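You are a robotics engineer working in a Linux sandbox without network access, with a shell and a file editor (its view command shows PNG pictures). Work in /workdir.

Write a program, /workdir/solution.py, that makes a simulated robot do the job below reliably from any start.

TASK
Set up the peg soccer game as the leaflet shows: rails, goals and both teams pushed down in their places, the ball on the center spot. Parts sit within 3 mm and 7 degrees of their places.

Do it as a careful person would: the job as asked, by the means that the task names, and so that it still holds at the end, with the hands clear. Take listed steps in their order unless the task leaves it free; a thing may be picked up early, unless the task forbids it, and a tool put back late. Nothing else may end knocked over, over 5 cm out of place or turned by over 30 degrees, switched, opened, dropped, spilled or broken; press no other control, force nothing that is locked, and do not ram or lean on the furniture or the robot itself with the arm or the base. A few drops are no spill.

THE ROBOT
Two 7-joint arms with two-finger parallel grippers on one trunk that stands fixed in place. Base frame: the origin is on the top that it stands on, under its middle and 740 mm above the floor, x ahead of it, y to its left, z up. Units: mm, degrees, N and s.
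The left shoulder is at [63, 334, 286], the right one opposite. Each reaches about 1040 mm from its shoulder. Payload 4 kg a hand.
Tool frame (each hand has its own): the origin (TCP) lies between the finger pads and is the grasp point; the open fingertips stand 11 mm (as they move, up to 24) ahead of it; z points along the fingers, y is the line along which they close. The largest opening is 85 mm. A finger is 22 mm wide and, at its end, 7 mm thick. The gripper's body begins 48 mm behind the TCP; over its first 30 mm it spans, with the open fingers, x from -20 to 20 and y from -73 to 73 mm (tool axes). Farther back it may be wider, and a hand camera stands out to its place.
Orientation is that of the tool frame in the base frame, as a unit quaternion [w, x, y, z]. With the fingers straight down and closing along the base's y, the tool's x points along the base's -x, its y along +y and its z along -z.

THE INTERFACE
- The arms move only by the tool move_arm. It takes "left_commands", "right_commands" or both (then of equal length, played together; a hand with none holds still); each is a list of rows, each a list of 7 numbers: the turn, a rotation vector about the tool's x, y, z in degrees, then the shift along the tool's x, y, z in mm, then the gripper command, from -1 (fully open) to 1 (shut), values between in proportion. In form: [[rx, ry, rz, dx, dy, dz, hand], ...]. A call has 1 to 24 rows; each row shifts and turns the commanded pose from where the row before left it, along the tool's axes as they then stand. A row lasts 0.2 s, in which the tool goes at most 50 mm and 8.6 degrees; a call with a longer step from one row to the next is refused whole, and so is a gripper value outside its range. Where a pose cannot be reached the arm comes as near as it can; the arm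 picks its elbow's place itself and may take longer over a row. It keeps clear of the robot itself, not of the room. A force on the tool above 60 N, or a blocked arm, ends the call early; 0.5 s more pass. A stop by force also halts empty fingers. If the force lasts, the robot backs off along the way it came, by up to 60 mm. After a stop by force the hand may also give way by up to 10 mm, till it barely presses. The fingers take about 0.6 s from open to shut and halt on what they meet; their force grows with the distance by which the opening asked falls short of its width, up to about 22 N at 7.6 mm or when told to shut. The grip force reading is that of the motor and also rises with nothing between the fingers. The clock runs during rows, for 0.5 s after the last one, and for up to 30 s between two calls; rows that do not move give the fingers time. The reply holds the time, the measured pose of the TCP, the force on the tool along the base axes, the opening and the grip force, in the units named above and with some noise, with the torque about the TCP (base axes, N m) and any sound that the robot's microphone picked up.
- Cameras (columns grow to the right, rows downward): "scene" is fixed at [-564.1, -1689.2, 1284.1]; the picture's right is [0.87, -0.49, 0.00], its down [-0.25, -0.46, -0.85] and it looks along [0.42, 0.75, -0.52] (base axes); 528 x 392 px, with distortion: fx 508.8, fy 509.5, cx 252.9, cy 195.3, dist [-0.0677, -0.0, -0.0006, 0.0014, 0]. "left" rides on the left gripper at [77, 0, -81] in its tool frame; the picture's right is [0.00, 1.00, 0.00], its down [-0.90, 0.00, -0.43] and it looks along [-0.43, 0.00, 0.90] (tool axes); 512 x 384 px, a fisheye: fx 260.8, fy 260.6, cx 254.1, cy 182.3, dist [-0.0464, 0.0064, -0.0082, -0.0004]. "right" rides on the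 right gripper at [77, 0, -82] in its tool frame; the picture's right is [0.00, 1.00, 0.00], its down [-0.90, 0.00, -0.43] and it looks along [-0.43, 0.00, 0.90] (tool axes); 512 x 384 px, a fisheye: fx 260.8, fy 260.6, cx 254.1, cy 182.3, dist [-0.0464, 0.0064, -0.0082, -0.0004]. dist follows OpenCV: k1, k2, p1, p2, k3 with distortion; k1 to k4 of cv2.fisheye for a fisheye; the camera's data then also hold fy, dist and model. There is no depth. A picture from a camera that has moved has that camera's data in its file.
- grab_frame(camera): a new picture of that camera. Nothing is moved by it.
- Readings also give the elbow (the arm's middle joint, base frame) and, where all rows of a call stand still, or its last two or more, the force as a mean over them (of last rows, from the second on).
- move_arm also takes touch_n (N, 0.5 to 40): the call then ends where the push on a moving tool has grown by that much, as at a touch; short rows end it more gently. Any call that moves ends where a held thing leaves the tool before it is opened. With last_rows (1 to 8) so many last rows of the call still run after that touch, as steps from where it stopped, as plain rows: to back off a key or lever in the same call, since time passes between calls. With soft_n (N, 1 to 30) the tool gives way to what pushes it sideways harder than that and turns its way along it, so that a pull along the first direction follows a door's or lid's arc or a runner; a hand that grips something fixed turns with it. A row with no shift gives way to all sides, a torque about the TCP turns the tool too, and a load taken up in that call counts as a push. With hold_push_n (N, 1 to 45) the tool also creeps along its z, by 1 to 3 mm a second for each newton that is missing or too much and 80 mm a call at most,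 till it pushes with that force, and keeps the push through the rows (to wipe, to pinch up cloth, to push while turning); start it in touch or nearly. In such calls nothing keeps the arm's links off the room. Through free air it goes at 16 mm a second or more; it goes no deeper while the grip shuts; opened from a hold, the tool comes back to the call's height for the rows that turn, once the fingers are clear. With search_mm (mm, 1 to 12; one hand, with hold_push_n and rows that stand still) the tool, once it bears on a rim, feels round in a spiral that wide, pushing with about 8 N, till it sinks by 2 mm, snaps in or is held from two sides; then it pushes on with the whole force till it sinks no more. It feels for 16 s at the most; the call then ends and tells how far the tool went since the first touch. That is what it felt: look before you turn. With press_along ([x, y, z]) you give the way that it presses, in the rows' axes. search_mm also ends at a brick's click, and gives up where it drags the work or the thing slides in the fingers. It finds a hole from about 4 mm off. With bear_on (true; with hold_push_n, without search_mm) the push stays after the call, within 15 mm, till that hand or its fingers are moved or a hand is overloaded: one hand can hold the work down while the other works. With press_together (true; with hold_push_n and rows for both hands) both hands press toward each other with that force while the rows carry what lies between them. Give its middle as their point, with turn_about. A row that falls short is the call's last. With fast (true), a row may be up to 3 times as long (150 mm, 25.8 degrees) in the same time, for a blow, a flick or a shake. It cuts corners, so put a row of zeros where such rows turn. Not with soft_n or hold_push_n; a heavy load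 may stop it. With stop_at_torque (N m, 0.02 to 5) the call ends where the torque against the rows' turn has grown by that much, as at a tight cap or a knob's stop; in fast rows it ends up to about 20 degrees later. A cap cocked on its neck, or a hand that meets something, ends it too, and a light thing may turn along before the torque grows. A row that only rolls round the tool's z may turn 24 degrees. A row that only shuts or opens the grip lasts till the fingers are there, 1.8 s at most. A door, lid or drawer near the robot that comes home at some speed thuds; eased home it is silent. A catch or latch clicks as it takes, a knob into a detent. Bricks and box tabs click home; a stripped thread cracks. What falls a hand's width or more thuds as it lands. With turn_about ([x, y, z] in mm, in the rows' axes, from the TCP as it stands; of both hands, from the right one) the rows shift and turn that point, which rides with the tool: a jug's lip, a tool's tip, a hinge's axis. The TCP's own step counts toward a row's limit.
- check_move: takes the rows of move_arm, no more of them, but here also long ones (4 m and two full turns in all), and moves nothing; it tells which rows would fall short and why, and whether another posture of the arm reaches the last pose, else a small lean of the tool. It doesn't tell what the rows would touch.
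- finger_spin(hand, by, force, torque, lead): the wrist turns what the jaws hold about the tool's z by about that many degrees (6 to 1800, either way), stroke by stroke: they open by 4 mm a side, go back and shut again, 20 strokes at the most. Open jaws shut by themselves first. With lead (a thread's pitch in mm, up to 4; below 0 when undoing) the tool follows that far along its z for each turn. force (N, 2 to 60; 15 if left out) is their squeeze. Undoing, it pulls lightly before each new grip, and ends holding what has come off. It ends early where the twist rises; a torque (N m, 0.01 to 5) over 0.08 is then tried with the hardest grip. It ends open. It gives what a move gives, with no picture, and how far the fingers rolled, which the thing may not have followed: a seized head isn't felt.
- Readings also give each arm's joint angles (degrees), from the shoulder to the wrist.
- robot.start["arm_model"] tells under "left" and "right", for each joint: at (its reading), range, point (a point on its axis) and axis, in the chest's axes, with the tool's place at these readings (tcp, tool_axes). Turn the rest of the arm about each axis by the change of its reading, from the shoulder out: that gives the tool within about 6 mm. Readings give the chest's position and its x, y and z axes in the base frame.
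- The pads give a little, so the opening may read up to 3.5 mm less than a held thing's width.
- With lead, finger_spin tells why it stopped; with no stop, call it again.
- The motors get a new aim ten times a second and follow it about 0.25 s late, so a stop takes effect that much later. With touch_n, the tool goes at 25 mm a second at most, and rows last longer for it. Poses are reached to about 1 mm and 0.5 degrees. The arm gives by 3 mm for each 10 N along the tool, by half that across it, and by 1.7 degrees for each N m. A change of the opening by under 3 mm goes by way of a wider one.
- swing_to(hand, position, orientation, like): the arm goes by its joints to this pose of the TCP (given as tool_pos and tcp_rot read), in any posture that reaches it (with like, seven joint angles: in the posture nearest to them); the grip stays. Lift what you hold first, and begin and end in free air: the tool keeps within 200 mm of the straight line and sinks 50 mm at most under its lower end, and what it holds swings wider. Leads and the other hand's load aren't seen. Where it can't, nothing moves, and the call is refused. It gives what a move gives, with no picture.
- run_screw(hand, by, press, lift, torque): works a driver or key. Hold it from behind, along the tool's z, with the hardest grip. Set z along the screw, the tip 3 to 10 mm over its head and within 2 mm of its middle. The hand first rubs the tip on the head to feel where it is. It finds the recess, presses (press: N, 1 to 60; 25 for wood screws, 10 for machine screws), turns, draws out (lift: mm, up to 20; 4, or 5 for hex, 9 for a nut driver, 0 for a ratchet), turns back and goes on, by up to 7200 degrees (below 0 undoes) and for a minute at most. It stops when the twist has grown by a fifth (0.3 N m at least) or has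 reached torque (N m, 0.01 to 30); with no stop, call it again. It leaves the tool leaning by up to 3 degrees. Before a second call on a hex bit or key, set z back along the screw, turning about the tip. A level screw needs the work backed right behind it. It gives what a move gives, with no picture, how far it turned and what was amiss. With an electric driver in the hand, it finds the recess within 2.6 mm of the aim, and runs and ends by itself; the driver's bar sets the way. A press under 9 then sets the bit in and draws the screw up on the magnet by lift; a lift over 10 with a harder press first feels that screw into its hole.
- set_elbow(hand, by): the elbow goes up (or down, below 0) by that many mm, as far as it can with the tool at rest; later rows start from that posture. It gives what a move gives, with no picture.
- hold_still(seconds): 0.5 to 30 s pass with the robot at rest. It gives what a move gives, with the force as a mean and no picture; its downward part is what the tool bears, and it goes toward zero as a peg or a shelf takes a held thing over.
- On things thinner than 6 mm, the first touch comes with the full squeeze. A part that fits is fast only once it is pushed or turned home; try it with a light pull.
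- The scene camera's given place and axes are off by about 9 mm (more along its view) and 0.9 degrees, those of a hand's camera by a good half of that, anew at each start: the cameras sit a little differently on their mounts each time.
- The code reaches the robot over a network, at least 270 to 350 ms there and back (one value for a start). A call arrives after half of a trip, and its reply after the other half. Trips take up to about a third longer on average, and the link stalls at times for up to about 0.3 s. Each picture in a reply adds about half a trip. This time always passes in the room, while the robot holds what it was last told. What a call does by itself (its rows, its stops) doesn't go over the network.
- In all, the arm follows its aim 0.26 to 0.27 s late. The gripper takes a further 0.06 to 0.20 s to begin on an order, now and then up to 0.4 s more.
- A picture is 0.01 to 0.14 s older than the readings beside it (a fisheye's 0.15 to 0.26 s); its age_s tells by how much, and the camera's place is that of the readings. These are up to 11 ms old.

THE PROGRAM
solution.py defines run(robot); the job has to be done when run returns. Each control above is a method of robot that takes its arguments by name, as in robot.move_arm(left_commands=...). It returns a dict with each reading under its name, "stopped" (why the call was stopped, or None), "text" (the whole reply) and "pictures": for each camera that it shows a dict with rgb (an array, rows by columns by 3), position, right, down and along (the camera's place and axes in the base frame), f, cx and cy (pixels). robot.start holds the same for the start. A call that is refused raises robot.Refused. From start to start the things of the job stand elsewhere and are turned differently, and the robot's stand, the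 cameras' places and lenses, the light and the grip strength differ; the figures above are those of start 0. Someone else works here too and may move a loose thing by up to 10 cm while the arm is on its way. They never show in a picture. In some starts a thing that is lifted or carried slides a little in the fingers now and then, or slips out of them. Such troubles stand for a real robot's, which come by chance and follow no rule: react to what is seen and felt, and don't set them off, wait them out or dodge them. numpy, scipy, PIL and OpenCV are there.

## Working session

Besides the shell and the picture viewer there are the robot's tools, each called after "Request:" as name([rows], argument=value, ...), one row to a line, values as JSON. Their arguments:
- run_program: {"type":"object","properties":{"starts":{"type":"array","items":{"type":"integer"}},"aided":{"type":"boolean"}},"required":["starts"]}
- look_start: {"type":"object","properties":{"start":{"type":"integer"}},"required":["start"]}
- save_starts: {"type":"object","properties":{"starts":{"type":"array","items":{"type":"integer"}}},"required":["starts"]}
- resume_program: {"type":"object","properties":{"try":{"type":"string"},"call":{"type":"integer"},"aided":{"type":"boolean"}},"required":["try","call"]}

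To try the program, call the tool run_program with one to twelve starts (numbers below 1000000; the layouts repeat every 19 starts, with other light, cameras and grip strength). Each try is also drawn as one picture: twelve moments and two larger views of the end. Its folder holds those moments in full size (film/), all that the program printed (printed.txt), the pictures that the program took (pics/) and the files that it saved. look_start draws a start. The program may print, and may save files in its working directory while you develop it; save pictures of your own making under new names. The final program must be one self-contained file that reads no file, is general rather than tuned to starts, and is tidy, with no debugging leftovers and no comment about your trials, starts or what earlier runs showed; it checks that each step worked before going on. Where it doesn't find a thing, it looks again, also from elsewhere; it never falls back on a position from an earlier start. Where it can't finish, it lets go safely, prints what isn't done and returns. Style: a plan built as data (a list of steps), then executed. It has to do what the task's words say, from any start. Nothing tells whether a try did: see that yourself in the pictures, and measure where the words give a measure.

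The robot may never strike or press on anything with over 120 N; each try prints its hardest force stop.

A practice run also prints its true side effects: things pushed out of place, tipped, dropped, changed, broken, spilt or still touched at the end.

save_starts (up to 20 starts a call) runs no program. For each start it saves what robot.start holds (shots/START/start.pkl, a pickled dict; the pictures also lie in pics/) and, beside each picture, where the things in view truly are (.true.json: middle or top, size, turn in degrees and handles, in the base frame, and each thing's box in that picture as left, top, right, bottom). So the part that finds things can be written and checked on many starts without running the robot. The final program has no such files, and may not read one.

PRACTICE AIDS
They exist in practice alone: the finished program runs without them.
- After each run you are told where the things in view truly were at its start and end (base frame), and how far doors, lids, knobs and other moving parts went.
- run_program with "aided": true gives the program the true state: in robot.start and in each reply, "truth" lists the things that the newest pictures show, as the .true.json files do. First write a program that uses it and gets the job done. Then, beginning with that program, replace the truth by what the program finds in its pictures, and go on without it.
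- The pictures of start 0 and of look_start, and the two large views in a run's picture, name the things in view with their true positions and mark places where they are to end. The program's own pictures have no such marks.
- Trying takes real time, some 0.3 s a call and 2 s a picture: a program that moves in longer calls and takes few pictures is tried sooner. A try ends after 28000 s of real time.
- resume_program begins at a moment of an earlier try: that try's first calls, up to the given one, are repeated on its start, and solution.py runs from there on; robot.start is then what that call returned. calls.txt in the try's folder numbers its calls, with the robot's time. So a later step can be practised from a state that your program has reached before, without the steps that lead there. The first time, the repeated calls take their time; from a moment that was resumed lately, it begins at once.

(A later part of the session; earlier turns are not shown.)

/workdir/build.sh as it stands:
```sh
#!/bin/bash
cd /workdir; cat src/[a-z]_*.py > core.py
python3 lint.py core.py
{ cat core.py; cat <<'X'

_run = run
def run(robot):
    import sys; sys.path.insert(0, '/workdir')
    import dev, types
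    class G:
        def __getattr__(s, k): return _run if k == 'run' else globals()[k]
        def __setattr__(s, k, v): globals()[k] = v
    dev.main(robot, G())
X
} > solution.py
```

```bash
cd /workdir && echo "dict(player=0.18,ball=0.5,rail=0.12,goal=0.25,most=2,tip=0.3,seed=5)" > inject.txt && ./build.sh && cat solution.py
```

```text
attr? other T 632
"""Sets up the peg soccer game as its leaflet shows.

The program finds the pitch, calibrates the hand cameras on its markings, reads the line-up
from the leaflet and finds the parts. It then builds a plan (a list of steps) and executes it.
Each part is measured just before it is gripped, watched while it is carried, felt into its
place with light touches and looked at again afterwards.

Units are mm, degrees and N. Poses are 4 x 4 matrices in the robot's base frame.
"""
from contextlib import suppress
from copy import copy
from dataclasses import dataclass
from functools import lru_cache, partial, reduce
from itertools import islice, product

import cv2
import numpy as np
from scipy import ndimage
from scipy.spatial.transform import Rotation


class Trouble(Exception):
    """A step did not work; the message says why."""


class NoWay(Trouble):
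    """A hand cannot get where it is needed."""


class Moved(Trouble):
    """Things are not where they were seen."""


class Lost(Trouble):
    """A part has left the fingers near this point."""

    def __init__(self, kind, point):
        super().__init__(f"the {kind.name} slipped out of the fingers")
        self.kind, self.point = kind, point


# ---------------------------------------------------------------- poses

def frame(position=(0, 0, 0), axes=None):
    pose = np.eye(4)
    pose[:3, 3] = position
    if axes is not None:
        pose[:3, :3] = axes
    return pose


def shift(x=0.0, y=0.0, z=0.0):
    return frame((x, y, z))


def turn(x=0.0, y=0.0, z=0.0):
    return frame(axes=cv2.Rodrigues(np.radians(np.array([x, y, z], float)))[0])


def flat(x, y, yaw=0.0, z=0.0):
    return shift(x, y, z) @ turn(z=yaw)


def inverse(pose):
    return frame(-pose[:3, :3].T @ pose[:3, 3], pose[:3, :3].T)


def carry(pose, points):
    return np.asarray(points, float) @ pose[:3, :3].T + pose[:3, 3]


def turn_of(pose):
    return Rotation.from_matrix(pose[:3, :3]).as_rotvec(degrees=True)


def blend(a, b, share):
    step = inverse(a) @ b
    return a @ shift(*(share * step[:3, 3])) @ turn(*(share * turn_of(step)))


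def norm(vectors):
    return np.sqrt(np.einsum("...i,...i", vectors, vectors))


def unit(vectors):
    vectors = np.asarray(vectors, float)
    return vectors / (norm(vectors)[..., None] + 1e-12)


def wrap(angle):
    return (angle + 180) % 360 - 180


def bearing(vector):
    return np.degrees(np.arctan2(vector[..., 1], vector[..., 0]))


def circle(count):
    angles = (np.arange(count) + 0.5) * 2 * np.pi / count
    return np.c_[np.cos(angles), np.sin(angles)]


def angle_between(a, b):
    return np.degrees(np.arccos(np.clip(np.sum(unit(a) * unit(b), -1), -1, 1)))


def swing(a, b):
    """The shortest turn that takes direction a to direction b."""
    return turn(*(unit(np.cross(a, b)) * angle_between(a, b)))


UP = np.array([0.0, 0.0, 1.0])
FINGERS_DOWN = turn(x=180)


def hand_pose(position, heading, lean=(0.0, 0.0)):
    """Fingers down with the camera toward heading, then leaned about the base's x and y."""
    return frame(position) @ turn(*lean) @ turn(z=heading) @ FINGERS_DOWN


def backed_off(tools, distance):
    """Tool poses raised by that distance, as steeply as they can be in the plane of their pads."""
    backed = np.array(tools)
    backed[..., :3, 3] += distance * unit(UP - backed[..., 2:3, 1] * backed[..., :3, 1])
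    return backed


def heading_and_lean(pose):
    lean = swing(-UP, pose[:3, 2])
    return bearing(lean[:3, :3].T @ pose[:3, 0]), turn_of(lean)[:2]


# ---------------------------------------------------------------- room taken by things

class Block:
    """A box with rounded edges; with two half sizes of zero it is a rod."""

    def __init__(self, pose, half, radius=0.0):
        self.pose, self.half, self.radius = pose, np.array(half, float), radius

    def local(self, points):
        """The points' x, y and z along the block's axes."""
        points = (points - self.pose[:3, 3]) @ self.pose[:3, :3]
        return points[..., 0], points[..., 1], points[..., 2]

    def at(self, pose):
        return Block(pose @ self.pose, self.half, self.radius)

    def distance(self, points):
        beyond = [np.abs(along) - half for along, half in zip(self.local(points), self.half)]
        outside = np.sqrt(sum(np.maximum(b, 0) ** 2 for b in beyond))
        return outside + np.minimum(reduce(np.maximum, beyond), 0) - self.radius

    def hides(self, points, eye, margin=0.0):
        """Which points have the block between them and the eye."""
        enter, leave = 0.0, 1.0
        for start, end, half in zip(self.local(points), self.local(eye), self.half + 0.85 * self.radius + margin):
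            way = end - start + 1e-7
            first, second = (-half - start) / way, (half - start) / way
            enter, leave = np.maximum(enter, np.minimum(first, second)), np.minimum(leave, np.maximum(first, second))
        return enter < leave

    def pieces(self, length):
        """The corners of the pieces that the block gives when it is cut to this length."""
        cuts = [np.linspace(-h, h, int(2 * h / length) + 2) for h in self.half + self.radius]
        return [carry(self.pose, list(product(*spans))) for spans in product(*[zip(c, c[1:]) for c in cuts])]

    def beads(self, spacing):
        """Spheres (x, y, z, radius) that outline the block."""
        lines = [np.linspace(-h, h, int(np.ceil(2 * h / spacing)) + 1) for h in self.half]
        points = np.array(list(product(*lines)))
        points = points[(np.abs(points) >= self.half - 1e-6).any(1)]
        return np.c_[carry(self.pose, points), np.full(len(points), self.radius)]


def block(xs, ys, zs, radius=0.0):
    spans = np.array([xs, ys, zs], float)
    return Block(frame(spans.mean(1)), np.abs(spans[:, 1] - spans[:, 0]) / 2, radius)


def rod(a, b, radius):
    a, b = np.array(a, float), np.array(b, float)
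    return Block(frame((a + b) / 2) @ swing(UP, b - a), (0, 0, norm(b - a) / 2), radius)


def hidden(points, eye, blocks):
    return reduce(np.logical_or, [item.hides(points, eye) for item in blocks], np.zeros(points.shape[:-1], bool))


def gaps(poses, beads, blocks, enough=40.0):
    """For each pose, the least distance of the beads from the blocks, capped at enough."""
    poses = np.asarray(poses)
    least = np.full(len(poses), enough)
    frames, sizes = np.array([item.pose for item in blocks]), np.array([item.half + item.radius for item in blocks])
    for group in np.array_split(beads[np.argsort(beads[:, 2])], 1 + len(beads) // 150):
        points = group[:, :3] @ poses[:, :3, :3].transpose(0, 2, 1) + poses[:, None, :3, 3]
        span = (norm(group[:, :3] - group[:, :3].mean(0)) + group[:, 3]).max()
        middles = (points.mean(1) - frames[:, None, :3, 3]) @ frames[:, :3, :3]
        nearest = norm(np.maximum(np.abs(middles) - sizes[:, None], 0)) - span
        for k in np.flatnonzero((nearest < least).any(1)):
            near = nearest[k] < least
            least[near] = np.minimum(least[near], (blocks[k].distance(points[near]) - group[:, 3]).min(1))
    return least


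# ---------------------------------------------------------------- the robot's shape

FULL_OPENING = 85.0
UPPER_ARM, FOREARM, HAND_LENGTH = 420.8, 314.4, 309.5
CAMERA_MOUNT = shift(76.9, 0, -81.4) @ turn(y=-25.5) @ turn(z=90)
MAST = [rod((0, 0, -40), (0, 0, 10), 60), block((-130, 70), (-28, 28), (60, 108)),
        rod((0, 0, 100), (-170, 0, 750), 22)]


def fingertip(opening):
    """How far the fingertips stand ahead of the TCP."""
    return 24.5 - 13.2 * (max(opening, 0.0) / FULL_OPENING) ** 2.6


def finger_blocks(opening):
    tip, face = fingertip(opening), opening / 2
    blocks = []
    for side in (-1, 1):
        blocks += [
            block((-10, 10), (side * (face + 1), side * (face + 6.5)), (tip - 38, tip - 1), 1),
            block((-7, 7), (side * (face + 8), side * (face + 13.5)), (tip - 42, tip - 7), 1),
            block((-8, 8), (side * (face + 6), side * (face + 24)), (tip - 50, tip - 48), 6),
            rod((-6, side * (face + 23), tip - 50), (-6, side * (55 + opening / 12), tip - 94), 8),
            rod((6, side * (face + 23), tip - 50), (6, side * (55 + opening / 12), tip - 94), 8),
            rod((-12, side * (face + 8), tip - 56), (-12, side * 14, -68), 8),
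            rod((12, side * (face + 8), tip - 56), (12, side * 14, -68), 8)]
    return blocks + [block((-10, 10), (-16, 16), (-80, -58), 10)]


def hand_blocks(opening):
    return finger_blocks(opening) + [
        rod((0, 0, -118), (0, 0, -150), 42), rod((0, 0, -170), (0, 0, -310), 47),
        block((-48, -42), (-8, 8), (-118, -89), 10), block((72, 90), (-6, 6), (-108, -90), 11),
        rod((40, 0, -125), (70, 0, -108), 10), block((45, 62), (-22, 22), (-170, -150), 26)]


@lru_cache(maxsize=None)
def hand_beads(opening):
    return np.vstack([item.beads(item.radius + 7 * (item.radius < 9)) for item in hand_blocks(opening)])


# ---------------------------------------------------------------- pictures

def colour_score(rgb, colour):
    """From -1 (not that colour) to 1 (that colour), for white-balanced pixels."""
    r, g, b = rgb[..., 0], rgb[..., 1], rgb[..., 2]
    total = r + g + b + 30
    red = (r - g - np.maximum(g - b, 0)) / total
    margin = {
        "green": lambda: (g - np.maximum(r, b)) / total - 0.045,
        "red": lambda: (red - 0.135) * 0.7,
        "blue": lambda: (b - np.maximum(r, g)) / total - 0.085,
        "yellow": lambda: np.minimum((g - b) / total - 0.165, (r - g) / total + 0.02),
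        "wood": lambda: np.minimum(np.minimum((r - b) / total - 0.07, 0.17 - red), (r - g) / total + 0.02),
        "plain": lambda: 0.06 - (np.maximum(np.maximum(r, g), b) - np.minimum(np.minimum(r, g), b)) / total,
    }[colour]()
    return np.clip(margin / 0.035, -1, 1)


def white_balance(rgb):
    """Gains that turn the table, the walls and the paper grey."""
    pixels = rgb.reshape(-1, 3)[::7].astype(float)
    pixels = pixels[(pixels.min(1) > 70) & (pixels.max(1) < 250)]
    gains = np.ones(3)
    for tolerance in (0.35, 0.15, 0.08):
        balanced = pixels * gains
        grey = pixels[np.ptp(balanced, axis=1) < tolerance * balanced.max(1)]
        if len(grey) > 100:
            gains = np.median(grey.mean(1, keepdims=True) / grey, axis=0)
    return gains.astype(np.float32)


class View:
    """A picture, with the means to relate its pixels to points in the room."""

    def __init__(self, picture, gains, tool=None, mount=CAMERA_MOUNT, opening=FULL_OPENING, camera="scene"):
        self.rgb = cv2.GaussianBlur(picture["rgb"].astype(np.float32) * gains, (0, 0), 0.7)
        self.white = reduce(np.minimum, cv2.split(self.rgb))
        self.full_red = 250 * gains[0]
        self.focal = np.array([picture["f"], picture.get("fy", picture["f"])])
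        self.centre = np.array([picture["cx"], picture["cy"]])
        self.dist = np.array(picture.get("dist", np.zeros(5)), float)
        self.fisheye = picture.get("model") == "fisheye"
        axes = Rotation.from_matrix(np.stack([picture[k] for k in ("right", "down", "along")], 1))
        self.pose = frame(picture["position"], axes.as_matrix())
        self.tool, self.opening, self.camera = None, opening, camera
        self.scores = {}
        self.clear = np.ones(self.rgb.shape[:2], np.float32)
        if tool is not None:
            self.tool = frame(tool[:3, 3], self.pose[:3, :3] @ CAMERA_MOUNT[:3, :3].T)
            self.remount(mount)

    @property
    def eye(self):
        return self.pose[:3, 3]

    def remount(self, mount):
        """Takes a new estimate of the camera's place on the hand, and masks the hand and the lens's rim out."""
        self.pose = self.tool @ mount
        rows, columns = np.indices(self.white.shape)
        self.clear = np.float32(np.hypot(columns - self.centre[0], rows - self.centre[1]) < 254)
        self.clear = self.without([item.at(self.tool) for item in finger_blocks(self.opening)]).clear

    def without(self, blocks):
        """The same view with these blocks masked out."""
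        covered = np.zeros(self.white.shape, np.uint8)
        for item in blocks:
            for piece in item.pieces(50):
                cv2.fillConvexPoly(covered, cv2.convexHull(self.project(piece).round().astype(np.int32)), 1)
        view = copy(self)
        view.clear = self.clear * (1 - cv2.dilate(covered, np.ones((5, 5), np.uint8)))
        return view

    def seen_from(self, pose):
        """The same view, with its place given in the frame of this pose."""
        view = copy(self)
        view.pose = inverse(pose) @ self.pose
        return view

    def project(self, points, pose=None):
        pose = self.pose if pose is None else pose
        local = (points - pose[:3, 3]) @ pose[:3, :3]
        radius = np.hypot(local[..., 0], local[..., 1]) + 1e-9
        angle = np.minimum(np.arctan2(radius, local[..., 2]), 1.3 if self.fisheye else 0.8)
        k = self.dist
        if self.fisheye:
            t = angle ** 2
            spread = angle * (1 + t * (k[0] + t * (k[1] + t * (k[2] + t * k[3]))))
        else:
            t = np.tan(angle) ** 2
            spread = np.tan(angle) * (1 + t * (k[0] + t * k[1]))
        return local[..., :2] * (spread / radius)[..., None] * self.focal + self.centre

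    def scale_at(self, points):
        """Pixels per mm."""
        return self.focal[0] / norm(points - self.eye)

    @staticmethod
    def sample(image, pixels):
        pixels = np.asarray(pixels, np.float32)
        grid = pixels.reshape(-1, 2)
        padded = np.pad(grid, ((0, -len(grid) % 1024), (0, 0))).reshape(-1, 1024, 2)
        if not len(padded):
            return np.zeros(pixels.shape[:-1] + image.shape[2:], np.float32)
        values = cv2.remap(image, padded, None, cv2.INTER_LINEAR)
        return values.reshape(-1, *image.shape[2:])[:len(grid)].reshape(pixels.shape[:-1] + image.shape[2:])

    def score(self, colour, points, pixels):
        if colour == "white spot":
            return self.white_spot(pixels, 10 * self.scale_at(points))
        if colour not in self.scores:
            self.scores[colour] = colour_score(self.rgb, colour)
        return self.sample(self.scores[colour], pixels)

    def white_spot(self, pixels, radius):
        """From -1 to 1: whether there is a white spot of this radius, with darker things round it."""
        ring = circle(8)[:, None, :] * radius.reshape(-1, 1)
        inside, around = (np.sort(self.sample(self.white, pixels.reshape(-1, 2) + k * ring), 0) for k in (0.4, 1.5))
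        return np.clip(((inside[3] - around[-2]) / (around[-2] + 30) - 0.05) / 0.1, -1, 1).reshape(radius.shape)

    def sees(self, pixels):
        return self.sample(self.clear, pixels) > 0.99


def mean_score(views, colour, points, weights=None):
    """The colour's score at these points, averaged over the views that show them."""
    total, count = np.zeros(points.shape[:-1]), np.zeros(points.shape[:-1])
    for view, weight in zip(views, weights or [1.0] * len(views)):
< truncated lines 375-2110 >
...f.lower(arm, target)
        part = self.let_go(arm)
        part.pose = frame((*part.pose[:2, 3], target[2, 3]), target[:3, :3])
        part.set_aside = True
        self.room.parts.append(part)

    def put_back(self, arm):
        """Lowers the held part till it touches, where it came from or else on a free spot; gives it as it was left."""
        try:
            self.bring(arm, [arm.origin.pose], 2 * ABOVE_PLACE)
        except NoWay:
            poses = np.array([hand_pose(spot[:3, 3] + 150 * UP, heading)
                              for spot in self.room.free_spots() for heading in range(0, 360, 90)])
            choices = [(cost, arm, pose, ()) for cost, pose in zip(arm.effort(poses), poses) if cost < np.inf]
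            self.first_reachable(choices, f"to put the {arm.held.kind.name} back")
        arm.move([shift(z=-arm.aim[2, 3]) @ arm.aim], 3, touch=3)
        return self.let_go(arm)

    def seat(self, arm, place):
        """Puts the held part into its place, which is given in the pitch's frame."""
        kind, pitch, shown = arm.held.kind, self.room.pitch, arm.unsure
        if shown:
            self.show(arm)
        guesses = Guesses(kind)
        for _ in range(6):
            spun = inverse(pitch.pose) @ self.bring(arm, [pitch.pose @ place], kind.depth + ABOVE_PLACE)
            view = arm.picture()
            if not self.check_board(pitch, view, [item.at(arm.pose) for item in arm.held.blocks()]):
                continue
            if self.has_slid(arm, view) and not shown:
                self.show(arm)
                shown = True
                continue
            if kind is BALL:
                return self.lower(arm, pitch.pose @ spun)
            if self.feel_in(arm, pitch.pose @ spun, guesses, 6):
                return
            arm.lift(ABOVE_PLACE)
            self.show(arm)
            shown, guesses = True, Guesses(kind)
        raise Trouble(f"the {kind.name} does not go into its place")


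# ---------------------------------------------------------------- the plan

TOLERANCE = 2.5
MOST_TRIES = 9


@dataclass(eq=False)
class Step:
    """Put a part of this kind in this place (a pose in the pitch's frame)."""
    name: str
    kind: Kind
    place: np.ndarray
    part: Part = None
    tries: int = 0


def make_plan(line_up):
    """The leaflet's steps, in its order."""
    sides = {LONG_RAIL: ("far side", "near side"), END_RAIL: ("red end", "blue end"), GOAL: ("red end", "blue end")}
    plan = [Step(f"{kind.name} at the {side}", kind, place)
            for kind in sides for side, place in zip(sides[kind], PITCH_SLOTS[kind])]
    plan += [Step(f"{team} player at {hole}", PLAYERS[team], flat(*hole, 0, 7))
             for team in ("red", "blue") for hole in line_up[team]]
    return plan + [Step("ball on the center spot", BALL, flat(0, 0, 0, 17))]


class Job(Handler):
    """Executes a plan."""

    def place_of(self, step):
        """The step's part as it is to end up."""
        return Part(step.kind, self.room.pitch.pose @ step.place, self.room.pitch, placed=True)

    def look_for(self, kind, point):
        """Finds a part that has got away near the point."""
        if kind.round:
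            self.find_again(point, 200)
        else:
            self.room.parts = [part for part in self.room.parts if part.kind is not kind or part.board]
            self.find_fallen(kind, point)
        if self.room.lacks(kind):
            self.find_anywhere(kind)

    def take(self, part, choices):
        """Picks the part up and gives the arm, or None if no hand gets there."""
        try:
            return self.pick(part, choices) if choices else None
        except NoWay:
            return None
        except Moved:
            if part.board is None:
                self.look_for(part.kind, part.middle)
            raise

    def empty(self, arm):
        """Stands a held player or ball on a free spot; if that cannot be, puts the part back and looks at it."""
        with suppress(NoWay):
            if arm.held.kind.round:
                self.set_down(arm, self.room.free_spots())
        if arm.held:
            part = self.put_back(arm)
            self.look_for(part.kind, part.middle)

    def move_aside(self, part):
        """Stands a player or the ball on a free spot, or else lays it there so that it can be stood up next."""
        spots = self.room.free_spots()
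        arm = self.take(part, self.grasps(part, spots))
        if not arm and not part.upright and not part.set_aside and self.grasps(part):
            lying = [spot @ shift(z=9) @ turn(z=yaw) @ turn(y=90) @ shift(z=-25)
                     for spot in spots[:3] for yaw in range(0, 360, 45)]
            spots = [pose for pose in lying if self.grasps(Part(part.kind, pose), spots[3:6], FALLEN_COST)]
            arm = spots and self.take(part, self.grasps(part, spots))
        if arm:
            self.set_down(arm, spots)
        return bool(arm)

    def small_parts_near(self, parts, within):
        """The loose players and balls that are so near to these parts, nearest first."""
        beads = np.vstack([part.beads() for part in parts])
        near = {part: gaps([np.eye(4)], beads, part.blocks(), within)[0]
                for part in self.room.parts if part.kind.round and not part.placed}
        return sorted((part for part in near if near[part] < within), key=near.get)

    def candidates(self, goal):
        """The parts that may go to this place; any that have gone astray come before all others."""
        if not self.room.loose(goal.kind):
            self.find_anywhere(goal.kind)
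        parts = sorted(self.room.loose(goal.kind), key=lambda part: norm(part.middle - goal.middle))
        if not parts:
            raise Trouble(f"no {goal.kind.name} is to be found")
        if goal.kind.round:
            return [part for part in parts if self.room.pitch.block().distance(part.middle) < 18] or parts
        return [part for part in parts if part.board is None] or parts

    def clear_round(self, parts, goal):
        """Moves a player or the ball that is near to the parts or their place; tells whether there was any."""
        near = self.small_parts_near([*parts, goal], 70 if goal.kind.round or parts[0].upright else 25)
        return any(self.move_aside(part) for part in near if not (part.set_aside and part.upright))

    def slide_clear(self, parts):
        """Slides one of the parts out of a tight spot; tells whether that could be done."""
        for part in parts:
            there = (part.kind is BALL or not part.upright) and self.drag(part)
            if there:
                self.look_for(part.kind, there.middle)
                return True
        return False

    def regrip(self, arm, goal):
        """Passes a rail or a goal from hand to hand until its grip suits its place; gives the arm."""
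        for _ in range(4):
            if self.ways_to_put(arm, arm.held, arm.held_width, [goal.pose], self.room.blocks()):
                return arm
            arm = self.hand_over(arm, goal.pose)
        raise Trouble(f"the {goal.kind.name} cannot be turned upright")

    def fetch(self, step):
        """Gets a part for the step into a hand, in a grip that suits its place; gives the arm.

        Gives None if a part has come to stand in that place by itself."""
        for _ in range(10):
            goal = self.place_of(step)
            for arm in self.arms:
                if arm.held and (arm.held.kind.round or arm.held.kind is not step.kind):
                    self.empty(arm)
            standing = [part for part in self.room.loose(step.kind) if part.stands_at(goal.pose)]
            if standing:
                self.room.parts.remove(standing[0])
                return None
            if any(self.move_aside(part) for part in self.small_parts_near([goal], 6)):
                continue
            for arm in self.arms:
                if arm.held:
                    return self.regrip(arm, goal)
            parts = self.candidates(goal)
            for part in parts:
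                arm = self.take(part, self.grasps(part, [goal.pose], FALLEN_COST))
                if arm:
                    return arm
            if self.clear_round(parts, goal):
                continue
            arm = not step.kind.round and self.take(parts[0], self.grasps(parts[0]))
            if arm:
                return self.regrip(arm, goal)
            if not self.slide_clear(parts):
                self.look_for(step.kind, parts[0].middle)
                break
        raise Trouble(f"no {step.kind.name} can be taken to its place")

    def put(self, arm, step):
        """Puts the held part in its place and lets go; tells whether it was felt to go all the way down."""
        try:
            self.seat(arm, step.place)
        except Lost:
            raise
        except Trouble as trouble:
            if isinstance(trouble, NoWay) and not step.kind.round:
                self.hand_over(arm, self.place_of(step).pose)
            else:
                self.park(arm)
                self.find_again(self.place_of(step).middle)
            raise
        home = self.height_over(arm, self.place_of(step).pose) < 1.5 or step.kind is BALL
        self.let_go(arm)
        return home

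    def sighting(self, views, part):
        """How high over its place the views show the part, and its pose; (inf, None) if they do not show it there."""
        kind = part.kind
        match = kind.shape.matcher(self.room.blocks([part]))
        fit = refine(match, views, part.pose, (sliding, (2, 2, 1)), (4, 2.5))
        heights = np.arange(0, kind.depth, 8) if len(views) > 1 else []
        for left, right in product(heights, repeat=2):
            if left + right and (left == right or kind in RAILS):
                slope = np.degrees((left - right) / 170)
                start = part.pose @ shift(z=(left + right) / 2) @ turn(y=slope)
                raised = refine(match, views, start, (about((0, 0, 0)), (1, 1, 4, 0.2, 2, 0.5)), (4, 2.5))
                if raised.share > fit.share + 0.08:
                    fit = raised
        feet = carry(inverse(part.pose) @ fit.pose, [(x, 0, 0) for x in kind.feet])
        trace("in place", kind.name, len(views), fit.share, fit.hits, feet.mean(0))
        if fit.share < 0.3 or norm(feet.mean(0)[:2]) > TOLERANCE:
            return np.inf, None
        return feet[:, 2].max(), fit.pose

    def inspect(self, part):
        """A sighting of the part from near by and from several sides."""
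        views = self.look_round(part.middle, 170 + 0.3 * part.kind.shape.size[0], 3, 15)
        self.room.update_board(self.room.pitch, views)
        return self.sighting(views, part)

    def confirm(self, step, views=()):
        """Checks that the step's part is down in its place, and opens the step again if it cannot be pushed there."""
        part = step.part
        if views and self.sighting(views, part)[0] < TOLERANCE:
            return
        height, pose = self.inspect(part)
        if TOLERANCE < height < np.inf:
            self.push_home(part)
            height, pose = self.inspect(part)
        if height < TOLERANCE:
            return
        self.room.parts.remove(part)
        step.part = None
        if pose is None:
            self.look_for(part.kind, part.middle)
        else:
            self.room.parts.append(Part(part.kind, pose))
        raise Trouble(f"the {step.name} is not in its place")

    def do(self, step):
        try:
            arm = self.fetch(step)
            home = arm and self.put(arm, step)
        except Lost as lost:
            self.look_for(lost.kind, lost.point)
            raise
        step.part = self.place_of(step)
        self.room.parts.append(step.part)
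        if home:
            view = arm.picture()
            self.room.update_board(self.room.pitch, [view])
            self.confirm(step, [view])
        else:
            self.push_home(step.part)
            self.confirm(step)

    def review(self, plan):
        """Looks at the whole game from all sides, and opens the steps again whose parts are out of place."""
        views = self.look_round(carry(self.room.pitch.pose, (0, 0, 30)), 250, 4, 10)
        self.room.update_board(self.room.pitch, views)
        for step in plan:
            if step.part:
                with suppress(Trouble):
                    self.confirm(step, views)

    def recover(self, plan):
        """After any trouble: checks that what is done still holds, and gives the arms a fresh start."""
        with suppress(Trouble):
            if any(step.part for step in plan):
                self.review(plan)
        with suppress(Trouble):
            self.untangle()

    def execute(self, plan):
        """Does the first open step till none is left and a last review finds nothing amiss."""
        while not all(step.part for step in plan):
            step = next(step for step in plan if not step.part)
            step.tries += 1
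            if step.tries > MOST_TRIES:
                raise Trouble(f"the {step.name} cannot be set")
            trace("=== step", step.name)
            try:
                self.do(step)
            except Trouble as trouble:
                print(f"{step.name}: {trouble}")
                trace("trouble:", trouble)
                self.recover(plan)
            if all(step.part for step in plan):
                self.review(plan)

    def withdraw(self):
        """Puts back what the hands still hold, and takes them clear."""
        for arm in sorted(self.arms, key=lambda arm: arm is not self.active):
            with suppress(Trouble):
                if arm.held:
                    self.put_back(arm)
            with suppress(Trouble):
                self.park(arm)


def run(robot):
    job, plan = Job(robot), []
    try:
        plan = make_plan(job.survey())
        job.execute(plan)
        print("The game is set up.")
    except Trouble as trouble:
        print(f"Stopped: {trouble}.")
        left = [step.name for step in plan if not step.part] if plan else ["everything"]
        print("Not done:", ", ".join(left) or "the last check")
    finally:
        job.withdraw()


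import time as _time
TRACE = {"file": None, "robot": None, "t0": _time.process_time()}
def trace(*items):
    np.set_printoptions(precision=2, suppress=True, linewidth=200)
    def fmt(x):
        if isinstance(x, (float, np.floating)): return f"{x:.2f}"
        if isinstance(x, tuple): return "(" + " ".join(fmt(y) for y in x) + ")"
        return str(x)
    r = TRACE["robot"]
    head = f"[{r.calls} t{r.t:.0f} c{_time.process_time() - TRACE['t0']:.0f}]" if r else ""
    print(head, *map(fmt, items), file=TRACE["file"], flush=True)

_run = run
def run(robot):
    import sys; sys.path.insert(0, '/workdir')
    import dev, types
    class G:
        def __getattr__(s, k): return _run if k == 'run' else globals()[k]
        def __setattr__(s, k, v): globals()[k] = v
    dev.main(robot, G())
```

Request:
run_program(starts=[1,3,5,7,9,11,14,18])

```text
start 1: the program ran to its end; ended at 1723 s after 752 calls; force stops 0; side effects: none; picture: runs/027_start1/film.png
truly, at the start (base frame, mm): long rail middle [350.0, 255.0, 27.0], turned 6.0 degrees; end rail middle [357.0, 187.0, 20.0], turned 6.0 degrees; white goal middle [290.0, -259.0, 40.0], turned -90.0 degrees; red peg player middle [333.0, -384.0, 27.0], turned -58.0 degrees; red peg player middle [231.0, -335.0, 27.0], turned 134.0 degrees; red peg player middle [381.0, -339.0, 27.0], turned -152.0 degrees; red peg player middle [574.0, -299.0, 27.0], turned -32.0 degrees; long rail middle [347.0, 289.0, 27.0], turned 6.0 degrees; end rail middle [354.0, 221.0, 20.0], turned 6.0 degrees; white goal middle [290.0, -211.0, 40.0], turned -90.0 degrees; blue peg player middle [443.0, -321.0, 9.0], turned 1.0 degrees; blue peg player middle [153.0, -170.0, 27.0], turned -131.0 degrees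; blue peg player middle [288.0, -355.0, 27.0], turned -114.0 degrees; blue peg player middle [159.0, -49.0, 27.0], turned -5.0 degrees; white wooden ball middle [221.0, -133.0, 10.0], turned 140.0 degrees; peg soccer leaflet middle [629.0, -5.0, 133.0], turned -90.0 degrees
truly, at the end (base frame, mm): long rail middle [450.0, -5.0, 29.0], turned -90.0 degrees; end rail middle [365.0, 130.0, 34.0], turned 0.0 degrees; white goal middle [365.0, 110.0, 42.0], turned -90.0 degrees; red peg player middle [365.0, -45.0, 34.0], turned 33.0 degrees; red peg player middle [317.0, 15.0, 34.0], turned 152.0 degrees; red peg player middle [365.0, 79.0, 34.0], turned 161.0 degrees; red peg player middle [413.0, 55.0, 34.0], turned 17.0 degrees; long rail middle [280.0, -5.0, 29.0], turned -90.0 degrees; end rail middle [364.0, -140.0, 34.0], turned 0.0 degrees; white goal middle [365.0, -120.0, 42.0], turned 90.0 degrees; blue peg player middle [413.0, -25.0, 34.0], turned 31.0 degrees; blue peg player middle [317.0, -65.0, 34.0], turned -151.0 degrees; blue peg player middle [365.0, 35.0, 34.0], turned 176.0 degrees; blue peg player middle [365.0, -90.0, 34.0], turned 44.0 degrees; white wooden ball middle [365.0, -5.0, 27.0], turned 178.0 degrees; catch cup middle [255.0, 645.0, 9.0], turned -90.0 degrees
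goal at the red end: the goal slipped out of the fingers
red player at (0, -40): the red player slipped out of the fingers
The game is set up.

start 3: the program ran to its end; ended at 3304 s after 1322 calls; force stops 2, the hardest at 60 N; side effects: none; picture: runs/027_start3/film.png
truly, at the start (base frame, mm): long rail middle [370.0, 271.0, 27.0], turned 7.0 degrees; end rail middle [379.0, 203.0, 20.0], turned 7.0 degrees; white goal middle [290.0, -259.0, 40.0], turned -90.0 degrees; red peg player middle [491.0, -138.0, 27.0], turned -88.0 degrees; red peg player middle [544.0, -247.0, 27.0], turned 153.0 degrees; red peg player middle [436.0, -365.0, 27.0], turned -75.0 degrees; red peg player middle [387.0, -362.0, 27.0], turned -147.0 degrees; long rail middle [366.0, 304.0, 27.0], turned 7.0 degrees; end rail middle [375.0, 237.0, 20.0], turned 7.0 degrees; white goal middle [290.0, -211.0, 40.0], turned -90.0 degrees; blue peg player middle [159.0, -180.0, 27.0], turned 79.0 degrees; blue peg player middle [175.0, -257.0, 27.0], turned -94.0 degrees; blue peg player middle [351.0, -305.0, 27.0], turned -57.0 degrees; blue peg player middle [158.0, -300.0, 27.0], turned -144.0 degrees; white wooden ball middle [325.0, -347.0, 10.0], turned -141.0 degrees; peg soccer leaflet middle [629.0, -5.0, 133.0], turned -90.0 degrees
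truly, at the end (base frame, mm): long rail middle [449.0, -3.0, 29.0], turned -90.0 degrees; end rail middle [365.0, 132.0, 34.0], turned 0.0 degrees; white goal middle [363.0, -117.0, 42.0], turned -90.0 degrees; red peg player middle [365.0, 82.0, 34.0], turned -6.0 degrees; red peg player middle [364.0, -43.0, 34.0], turned -179.0 degrees; red peg player middle [413.0, 57.0, 34.0], turned -21.0 degrees; red peg player middle [317.0, 18.0, 34.0], turned -92.0 degrees; long rail middle [279.0, -2.0, 29.0], turned -90.0 degrees; end rail middle [363.0, -137.0, 34.0], turned 0.0 degrees; white goal middle [365.0, 113.0, 42.0], turned -90.0 degrees; blue peg player middle [315.0, -62.0, 34.0], turned 66.0 degrees; blue peg player middle [412.0, -23.0, 34.0], turned 137.0 degrees; blue peg player middle [363.0, -87.0, 34.0], turned -57.0 degrees; blue peg player middle [352.0, -175.0, 9.0], turned 104.0 degrees; white wooden ball middle [325.0, -347.0, 10.0], turned -141.0 degrees; marble run base middle [365.0, 645.0, 123.0], turned -90.0 degrees
long rail at the near side: the long rail slipped out of the fingers
blue player at (0, -85): the blue player slipped out of the fingers
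blue player at (48, -20): the blue player slipped out of the fingers
blue player at (48, -20): the blue player is not between the fingers
blue player at (0, 40): no blue player can be taken to its place
blue player at (0, 40): no blue player can be taken to its place
blue player at (0, 40): no blue player can be taken to its place
blue player at (0, 40): no blue player can be taken to its place
blue player at (0, 40): no blue player can be taken to its place
blue player at (0, 40): no blue player can be taken to its place
blue player at (0, 40): no blue player can be taken to its place
blue player at (0, 40): no blue player can be taken to its place
blue player at (0, 40): no blue player can be taken to its place
Stopped: the blue player at (0, 40) cannot be set.
Not done: blue player at (0, 40), ball on the center spot

start 5: the program ran to its end; ended at 1264 s after 593 calls; force stops 0; side effects: none; picture: runs/027_start5/film.png
truly, at the start (base frame, mm): long rail middle [339.0, 267.0, 27.0], turned -1.0 degrees; end rail middle [337.0, 199.0, 20.0], turned -1.0 degrees; white goal middle [290.0, -259.0, 40.0], turned -90.0 degrees; red peg player middle [456.0, -383.0, 27.0], turned -170.0 degrees; red peg player middle [515.0, -320.0, 9.0], turned -180.0 degrees; red peg player middle [499.0, -169.0, 27.0], turned -35.0 degrees; red peg player middle [317.0, -320.0, 27.0], turned 41.0 degrees; long rail middle [339.0, 301.0, 27.0], turned -1.0 degrees; end rail middle [338.0, 233.0, 20.0], turned -1.0 degrees; white goal middle [290.0, -211.0, 40.0], turned -90.0 degrees; blue peg player middle [371.0, -355.0, 27.0], turned -146.0 degrees; blue peg player middle [196.0, -7.0, 27.0], turned -163.0 degrees; blue peg player middle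 [473.0, -327.0, 27.0], turned -104.0 degrees; blue peg player middle [494.0, -3.0, 27.0], turned 57.0 degrees; white wooden ball middle [243.0, -99.0, 10.0], turned 30.0 degrees; peg soccer leaflet middle [629.0, -5.0, 133.0], turned -90.0 degrees
truly, at the end (base frame, mm): long rail middle [450.0, -5.0, 29.0], turned 90.0 degrees; end rail middle [365.0, 130.0, 34.0], turned 0.0 degrees; white goal middle [364.0, -120.0, 42.0], turned -90.0 degrees; red peg player middle [413.0, 55.0, 34.0], turned -140.0 degrees; red peg player middle [364.0, -45.0, 34.0], turned -91.0 degrees; red peg player middle [364.0, 80.0, 34.0], turned 153.0 degrees; red peg player middle [316.0, 15.0, 34.0], turned 86.0 degrees; long rail middle [280.0, -5.0, 29.0], turned -90.0 degrees; end rail middle [364.0, -139.0, 34.0], turned 180.0 degrees; white goal middle [364.0, 110.0, 42.0], turned -90.0 degrees; blue peg player middle [364.0, 35.0, 34.0], turned -112.0 degrees; blue peg player middle [317.0, -65.0, 34.0], turned 162.0 degrees; blue peg player middle [413.0, -24.0, 34.0], turned -65.0 degrees; blue peg player middle [365.0, -90.0, 34.0], turned -8.0 degrees; white wooden ball middle [365.0, -5.0, 27.0], turned -17.0 degrees; catch cup middle [255.0, 645.0, 9.0], turned -90.0 degrees
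blue player at (-48, -60): the blue player slipped out of the fingers
The game is set up.

start 7: the program ran to its end; ended at 3760 s after 1295 calls; force stops 0; side effects: none; picture: runs/027_start7/film.png
truly, at the start (base frame, mm): long rail middle [353.0, 272.0, 27.0], turned -4.0 degrees; end rail middle [348.0, 204.0, 20.0], turned -4.0 degrees; white goal middle [290.0, -259.0, 40.0], turned -90.0 degrees; red peg player middle [283.0, -345.0, 27.0], turned 156.0 degrees; red peg player middle [180.0, -38.0, 27.0], turned -68.0 degrees; red peg player middle [409.0, -352.0, 27.0], turned -73.0 degrees; red peg player middle [140.0, -94.0, 27.0], turned -27.0 degrees; long rail middle [355.0, 306.0, 27.0], turned -4.0 degrees; end rail middle [350.0, 238.0, 20.0], turned -4.0 degrees; white goal middle [290.0, -211.0, 40.0], turned -90.0 degrees; blue peg player middle [490.0, -211.0, 32.0], turned -90.0 degrees; blue peg player middle [526.0, -325.0, 27.0], turned 31.0 degrees; blue peg player middle [476.0, -361.0, 27.0], turned -71.0 degrees; blue peg player middle [515.0, -366.0, 27.0], turned -102.0 degrees; white wooden ball middle [293.0, -174.0, 10.0], turned 15.0 degrees; peg soccer leaflet middle [629.0, -5.0, 133.0], turned -90.0 degrees
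truly, at the end (base frame, mm): long rail middle [450.0, -4.0, 29.0], turned -90.0 degrees; end rail middle [365.0, 130.0, 34.0], turned 0.0 degrees; white goal middle [347.0, -166.0, 30.0], turned -90.0 degrees; red peg player middle [283.0, -345.0, 27.0], turned 156.0 degrees; red peg player middle [180.0, -38.0, 27.0], turned -68.0 degrees; red peg player middle [409.0, -352.0, 27.0], turned -73.0 degrees; red peg player middle [140.0, -94.0, 27.0], turned -27.0 degrees; long rail middle [280.0, -5.0, 29.0], turned -90.0 degrees; end rail middle [365.0, -140.0, 34.0], turned 0.0 degrees; white goal middle [365.0, 110.0, 42.0], turned -90.0 degrees; blue peg player middle [490.0, -211.0, 32.0], turned -90.0 degrees; blue peg player middle [526.0, -325.0, 27.0], turned 31.0 degrees; blue peg player middle [476.0, -361.0, 27.0], turned -71.0 degrees; blue peg player middle [515.0, -366.0, 27.0], turned -102.0 degrees; white wooden ball middle [293.0, -174.0, 10.0], turned 15.0 degrees; marble run base middle [365.0, 645.0, 123.0], turned -90.0 degrees
goal at the blue end: the goal slipped out of the fingers
goal at the blue end: no goal is to be found
goal at the blue end: no goal is to be found
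goal at the blue end: no goal is to be found
goal at the blue end: no goal is to be found
goal at the blue end: no goal is to be found
goal at the blue end: no goal is to be found
goal at the blue end: no goal is to be found
goal at the blue end: no goal is to be found
Stopped: the goal at the blue end cannot be set.
Not done: goal at the blue end, red player at (0, 85), red player at (-48, 20), red player at (48, 60), red player at (0, -40), blue player at (0, -85), blue player at (-48, -60), blue player at (48, -20), blue player at (0, 40), ball on the center spot

start 9: the program ran to its end; ended at 1138 s after 555 calls; force stops 0; side effects: none; picture: runs/027_start9/film.png
truly, at the start (base frame, mm): long rail middle [284.0, -58.0, 27.0], turned 1.0 degrees; end rail middle [285.0, -126.0, 20.0], turned 1.0 degrees; white goal middle [240.0, -609.0, 40.0], turned -90.0 degrees; red peg player middle [281.0, -692.0, 27.0], turned 50.0 degrees; red peg player middle [241.0, -667.0, 27.0], turned -2.0 degrees; red peg player middle [167.0, -461.0, 27.0], turned 77.0 degrees; red peg player middle [449.0, -334.0, 27.0], turned -114.0 degrees; long rail middle [283.0, -24.0, 27.0], turned 1.0 degrees; end rail middle [284.0, -92.0, 20.0], turned 1.0 degrees; white goal middle [240.0, -561.0, 40.0], turned -90.0 degrees; blue peg player middle [549.0, -632.0, 27.0], turned 113.0 degrees; blue peg player middle [98.0, -574.0, 27.0], turned -167.0 degrees; blue peg player middle [56.0, -613.0, 27.0], turned -132.0 degrees; blue peg player middle [140.0, -523.0, 27.0], turned -72.0 degrees; white wooden ball middle [168.0, -405.0, 10.0], turned -165.0 degrees; long spacer middle [420.0, 39.0, 40.0], turned -90.0 degrees
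truly, at the end (base frame, mm): long rail middle [400.0, -354.0, 29.0], turned 90.0 degrees; end rail middle [315.0, -220.0, 34.0], turned 0.0 degrees; white goal middle [315.0, -470.0, 42.0], turned -90.0 degrees; red peg player middle [316.0, -395.0, 34.0], turned 92.0 degrees; red peg player middle [363.0, -294.0, 34.0], turned 46.0 degrees; red peg player middle [267.0, -335.0, 34.0], turned 119.0 degrees; red peg player middle [315.0, -270.0, 34.0], turned -50.0 degrees; long rail middle [230.0, -354.0, 29.0], turned -90.0 degrees; end rail middle [316.0, -489.0, 34.0], turned 0.0 degrees; white goal middle [315.0, -240.0, 42.0], turned -90.0 degrees; blue peg player middle [364.0, -374.0, 34.0], turned 136.0 degrees; blue peg player middle [267.0, -415.0, 34.0], turned -101.0 degrees; blue peg player middle [316.0, -314.0, 34.0], turned -47.0 degrees; blue peg player middle [316.0, -440.0, 34.0], turned 96.0 degrees; white wooden ball middle [315.0, -355.0, 27.0], turned -165.0 degrees; marble chute middle [315.0, 583.0, 34.0], turned -180.0 degrees
goal at the blue end: the goal slipped out of the fingers
The game is set up.

start 11: the program ran to its end; ended at 993 s after 485 calls; force stops 0; side effects: none; picture: runs/027_start11/film.png
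truly, at the start (base frame, mm): long rail middle [390.0, 245.0, 27.0], turned 1.0 degrees; end rail middle [391.0, 177.0, 20.0], turned 1.0 degrees; white goal middle [290.0, -309.0, 40.0], turned -90.0 degrees; red peg player middle [494.0, -126.0, 27.0], turned 79.0 degrees; red peg player middle [403.0, -390.0, 27.0], turned 21.0 degrees; red peg player middle [506.0, -173.0, 27.0], turned 96.0 degrees; red peg player middle [567.0, -335.0, 27.0], turned 122.0 degrees; long rail middle [390.0, 279.0, 27.0], turned 1.0 degrees; end rail middle [391.0, 211.0, 20.0], turned 1.0 degrees; white goal middle [290.0, -261.0, 40.0], turned -90.0 degrees; blue peg player middle [561.0, -396.0, 27.0], turned 82.0 degrees; blue peg player middle [502.0, 22.0, 27.0], turned -41.0 degrees; blue peg player middle [205.0, -40.0, 27.0], turned -60.0 degrees; blue peg player middle [134.0, -285.0, 27.0], turned -97.0 degrees; white wooden ball middle [343.0, -372.0, 10.0], turned 116.0 degrees; peg soccer leaflet middle [629.0, -55.0, 133.0], turned -90.0 degrees
truly, at the end (base frame, mm): long rail middle [450.0, -55.0, 29.0], turned 90.0 degrees; end rail middle [365.0, 80.0, 34.0], turned 0.0 degrees; white goal middle [365.0, -170.0, 42.0], turned -90.0 degrees; red peg player middle [365.0, 30.0, 34.0], turned -173.0 degrees; red peg player middle [365.0, -95.0, 34.0], turned 73.0 degrees; red peg player middle [317.0, -35.0, 34.0], turned 126.0 degrees; red peg player middle [413.0, 5.0, 34.0], turned 160.0 degrees; long rail middle [280.0, -54.0, 29.0], turned -90.0 degrees; end rail middle [365.0, -190.0, 34.0], turned 0.0 degrees; white goal middle [365.0, 60.0, 42.0], turned -90.0 degrees; blue peg player middle [365.0, -15.0, 34.0], turned 133.0 degrees; blue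 peg player middle [317.0, -115.0, 34.0], turned -31.0 degrees; blue peg player middle [365.0, -140.0, 34.0], turned -132.0 degrees; blue peg player middle [413.0, -74.0, 34.0], turned -75.0 degrees; white wooden ball middle [365.0, -55.0, 27.0], turned 160.0 degrees; marble run base middle [365.0, 595.0, 123.0], turned -90.0 degrees
The game is set up.

start 14: the program ran to its end; ended at 3521 s after 1235 calls; force stops 0; side effects: none; picture: runs/027_start14/film.png
truly, at the start (base frame, mm): long rail middle [364.0, 281.0, 27.0], turned -4.0 degrees; end rail middle [359.0, 214.0, 20.0], turned -4.0 degrees; white goal middle [290.0, -259.0, 40.0], turned -90.0 degrees; red peg player middle [179.0, -286.0, 27.0], turned -127.0 degrees; red peg player middle [155.0, -21.0, 27.0], turned -138.0 degrees; red peg player middle [210.0, -331.0, 27.0], turned -142.0 degrees; red peg player middle [212.0, 89.0, 27.0], turned -22.0 degrees; long rail middle [366.0, 315.0, 27.0], turned -4.0 degrees; end rail middle [362.0, 248.0, 20.0], turned -4.0 degrees; white goal middle [290.0, -211.0, 40.0], turned -90.0 degrees; blue peg player middle [333.0, -370.0, 9.0], turned 10.0 degrees; blue peg player middle [543.0, -347.0, 27.0], turned -135.0 degrees; blue peg player middle [286.0, -326.0, 9.0], turned 167.0 degrees; blue peg player middle [366.0, -378.0, 27.0], turned -153.0 degrees; white wooden ball middle [174.0, -246.0, 10.0], turned -175.0 degrees; peg soccer leaflet middle [629.0, -5.0, 133.0], turned -90.0 degrees
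truly, at the end (base frame, mm): long rail middle [451.0, -4.0, 29.0], turned 90.0 degrees; end rail middle [366.0, 130.0, 34.0], turned 0.0 degrees; white goal middle [366.0, 110.0, 42.0], turned -90.0 degrees; red peg player middle [179.0, -286.0, 27.0], turned -127.0 degrees; red peg player middle [155.0, -21.0, 27.0], turned -138.0 degrees; red peg player middle [210.0, -331.0, 27.0], turned -142.0 degrees; red peg player middle [212.0, 89.0, 27.0], turned -22.0 degrees; long rail middle [281.0, -5.0, 29.0], turned -90.0 degrees; end rail middle [366.0, -139.0, 34.0], turned 0.0 degrees; white goal middle [119.0, -200.0, 36.0], turned -94.0 degrees; blue peg player middle [333.0, -370.0, 9.0], turned 10.0 degrees; blue peg player middle [543.0, -347.0, 27.0], turned -135.0 degrees; blue peg player middle [286.0, -326.0, 9.0], turned 167.0 degrees; blue peg player middle [366.0, -378.0, 27.0], turned -153.0 degrees; white wooden ball middle [174.0, -246.0, 10.0], turned -175.0 degrees; red end cap middle [255.0, 575.0, 7.0], turned 90.0 degrees
goal at the red end: the goal slipped out of the fingers
goal at the blue end: no goal is to be found
goal at the blue end: no goal is to be found
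goal at the blue end: no goal is to be found
goal at the blue end: no goal is to be found
goal at the blue end: no goal is to be found
goal at the blue end: no goal is to be found
goal at the blue end: no goal is to be found
goal at the blue end: no goal is to be found
goal at the blue end: no goal is to be found
Stopped: the goal at the blue end cannot be set.
Not done: goal at the blue end, red player at (0, 85), red player at (-48, 20), red player at (48, 60), red player at (0, -40), blue player at (0, -85), blue player at (-48, -60), blue player at (48, -20), blue player at (0, 40), ball on the center spot

start 18: the program ran to its end; ended at 1057 s after 518 calls; force stops 0; side effects: none; picture: runs/027_start18/film.png
truly, at the start (base frame, mm): long rail middle [273.0, 261.0, 27.0], turned -5.0 degrees; end rail middle [267.0, 193.0, 20.0], turned -5.0 degrees; white goal middle [240.0, -259.0, 40.0], turned -90.0 degrees; red peg player middle [463.0, -328.0, 27.0], turned -54.0 degrees; red peg player middle [447.0, 66.0, 27.0], turned -19.0 degrees; red peg player middle [288.0, -371.0, 27.0], turned 47.0 degrees; red peg player middle [56.0, -205.0, 27.0], turned -144.0 degrees; long rail middle [276.0, 295.0, 27.0], turned -5.0 degrees; end rail middle [270.0, 227.0, 20.0], turned -5.0 degrees; white goal middle [240.0, -211.0, 40.0], turned -90.0 degrees; blue peg player middle [411.0, -345.0, 27.0], turned -2.0 degrees; blue peg player middle [112.0, -199.0, 27.0], turned 67.0 degrees; blue peg player middle [107.0, -239.0, 27.0], turned 117.0 degrees; white wooden ball middle [113.0, -151.0, 10.0], turned 50.0 degrees; peg soccer leaflet middle [579.0, -5.0, 133.0], turned -90.0 degrees; soccer pitch middle [315.0, -5.0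, 9.0], turned -90.0 degrees
truly, at the end (base frame, mm): long rail middle [399.0, -5.0, 29.0], turned 90.0 degrees; end rail middle [314.0, 129.0, 34.0], turned 0.0 degrees; white goal middle [314.0, -121.0, 42.0], turned -90.0 degrees; red peg player middle [363.0, 54.0, 34.0], turned 76.0 degrees; red peg player middle [314.0, 79.0, 34.0], turned 46.0 degrees; red peg player middle [314.0, -46.0, 34.0], turned 102.0 degrees; red peg player middle [267.0, 14.0, 34.0], turned -106.0 degrees; long rail middle [229.0, -5.0, 29.0], turned -90.0 degrees; end rail middle [314.0, -140.0, 34.0], turned 0.0 degrees; white goal middle [315.0, 110.0, 42.0], turned -90.0 degrees; blue peg player middle [362.0, -26.0, 34.0], turned 46.0 degrees; blue peg player middle [315.0, -91.0, 34.0], turned 49.0 degrees; blue peg player middle [314.0, 35.0, 34.0], turned 158.0 degrees; blue peg player middle [267.0, -66.0, 34.0], turned 20.0 degrees; white wooden ball middle [314.0, -6.0, 27.0], turned 98.0 degrees; marble run base middle [315.0, 645.0, 123.0], turned -90.0 degrees
The game is set up.
```

```bash
cd /workdir && cat tv.sh; for s in 7 14; do echo "== $s"; grep -n "INJECT" -A26 runs/027_start$s/trace.txt | grep -v "found \|board " | cut -c1-170 | head -30; done
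```

```text
#!/bin/bash
# tv.sh run from to
awk -v a=$2 -v b=$3 '{n=substr($1,2)+0} n>=a&&n<=b' runs/$1/trace.txt | grep -v "board\|found\|calib\|leaflet" | sed 's/ c[0-9]*\]/]/; s/  */ /g' | cut -c1-${4:-150}
== 7
76:[242 t510 c62] INJECT drop goal row 3 of 7 
77-[244 t516 c62] look for goal [ 308.94 -233.48  150.  ]
79-[260 t551 c81] fallen goal [ 416.6  -294.52   46.95] [ 0.94  0.07 -0.34] [ 0.35 -0.12  0.93] 0.18 74
81-[273 t593 c104] fallen goal [532.58 -28.79  37.15] [0. 1. 0.] [ 0.  0. -1.] 0.43 190
83-[286 t638 c124] fallen goal [532.79 -89.05  50.34] [-0.01  1.    0.01] [ 0.    0.01 -1.  ] 0.33 121
85-[299 t680 c145] fallen goal [523.49 171.44  35.84] [ 0.01 -1.   -0.03] [ 0.45  0.03 -0.89] 0.41 159
88-[316 t738 c168] fallen goal [537.8  128.45  40.29] [-0.01  1.   -0.02] [ 0.   -0.02 -1.  ] 0.28 113
89-[329 t784 c185] fallen goal [254.22  28.44  40.76] [-0.01  0.98  0.19] [-0.   -0.19  0.98] 0.36 76
91-[342 t822 c199] fallen goal [256.2   35.56  45.37] [ 0.03  1.   -0.06] [-0.   -0.06 -1.  ] 0.05 14
93-[358 t873 c218] fallen goal [ 298.3  -291.36   42.19] [-1.   -0.   -0.02] [ 0.02  0.   -1.  ] 0.27 90
94-[358 t873 c218] trouble: the goal slipped out of the fingers
96-[371 t914 c220] in place long rail 4 0.79 345 [ 0.08 -0.1   0.  ]
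97-[371 t914 c221] in place long rail 4 0.84 356 [-0.49  0.22  0.  ]
98-[371 t914 c223] in place end rail 4 0.68 252 [-0.36  0.05  0.  ]
99-[371 t914 c225] in place end rail 4 0.69 312 [-0.17 -0.71  0.  ]
100-[371 t914 c225] in place goal 4 0.94 390 [-0.51 -0.15  0.  ]
101-[378 t937 c225] === step goal at the blue end
== 14
```

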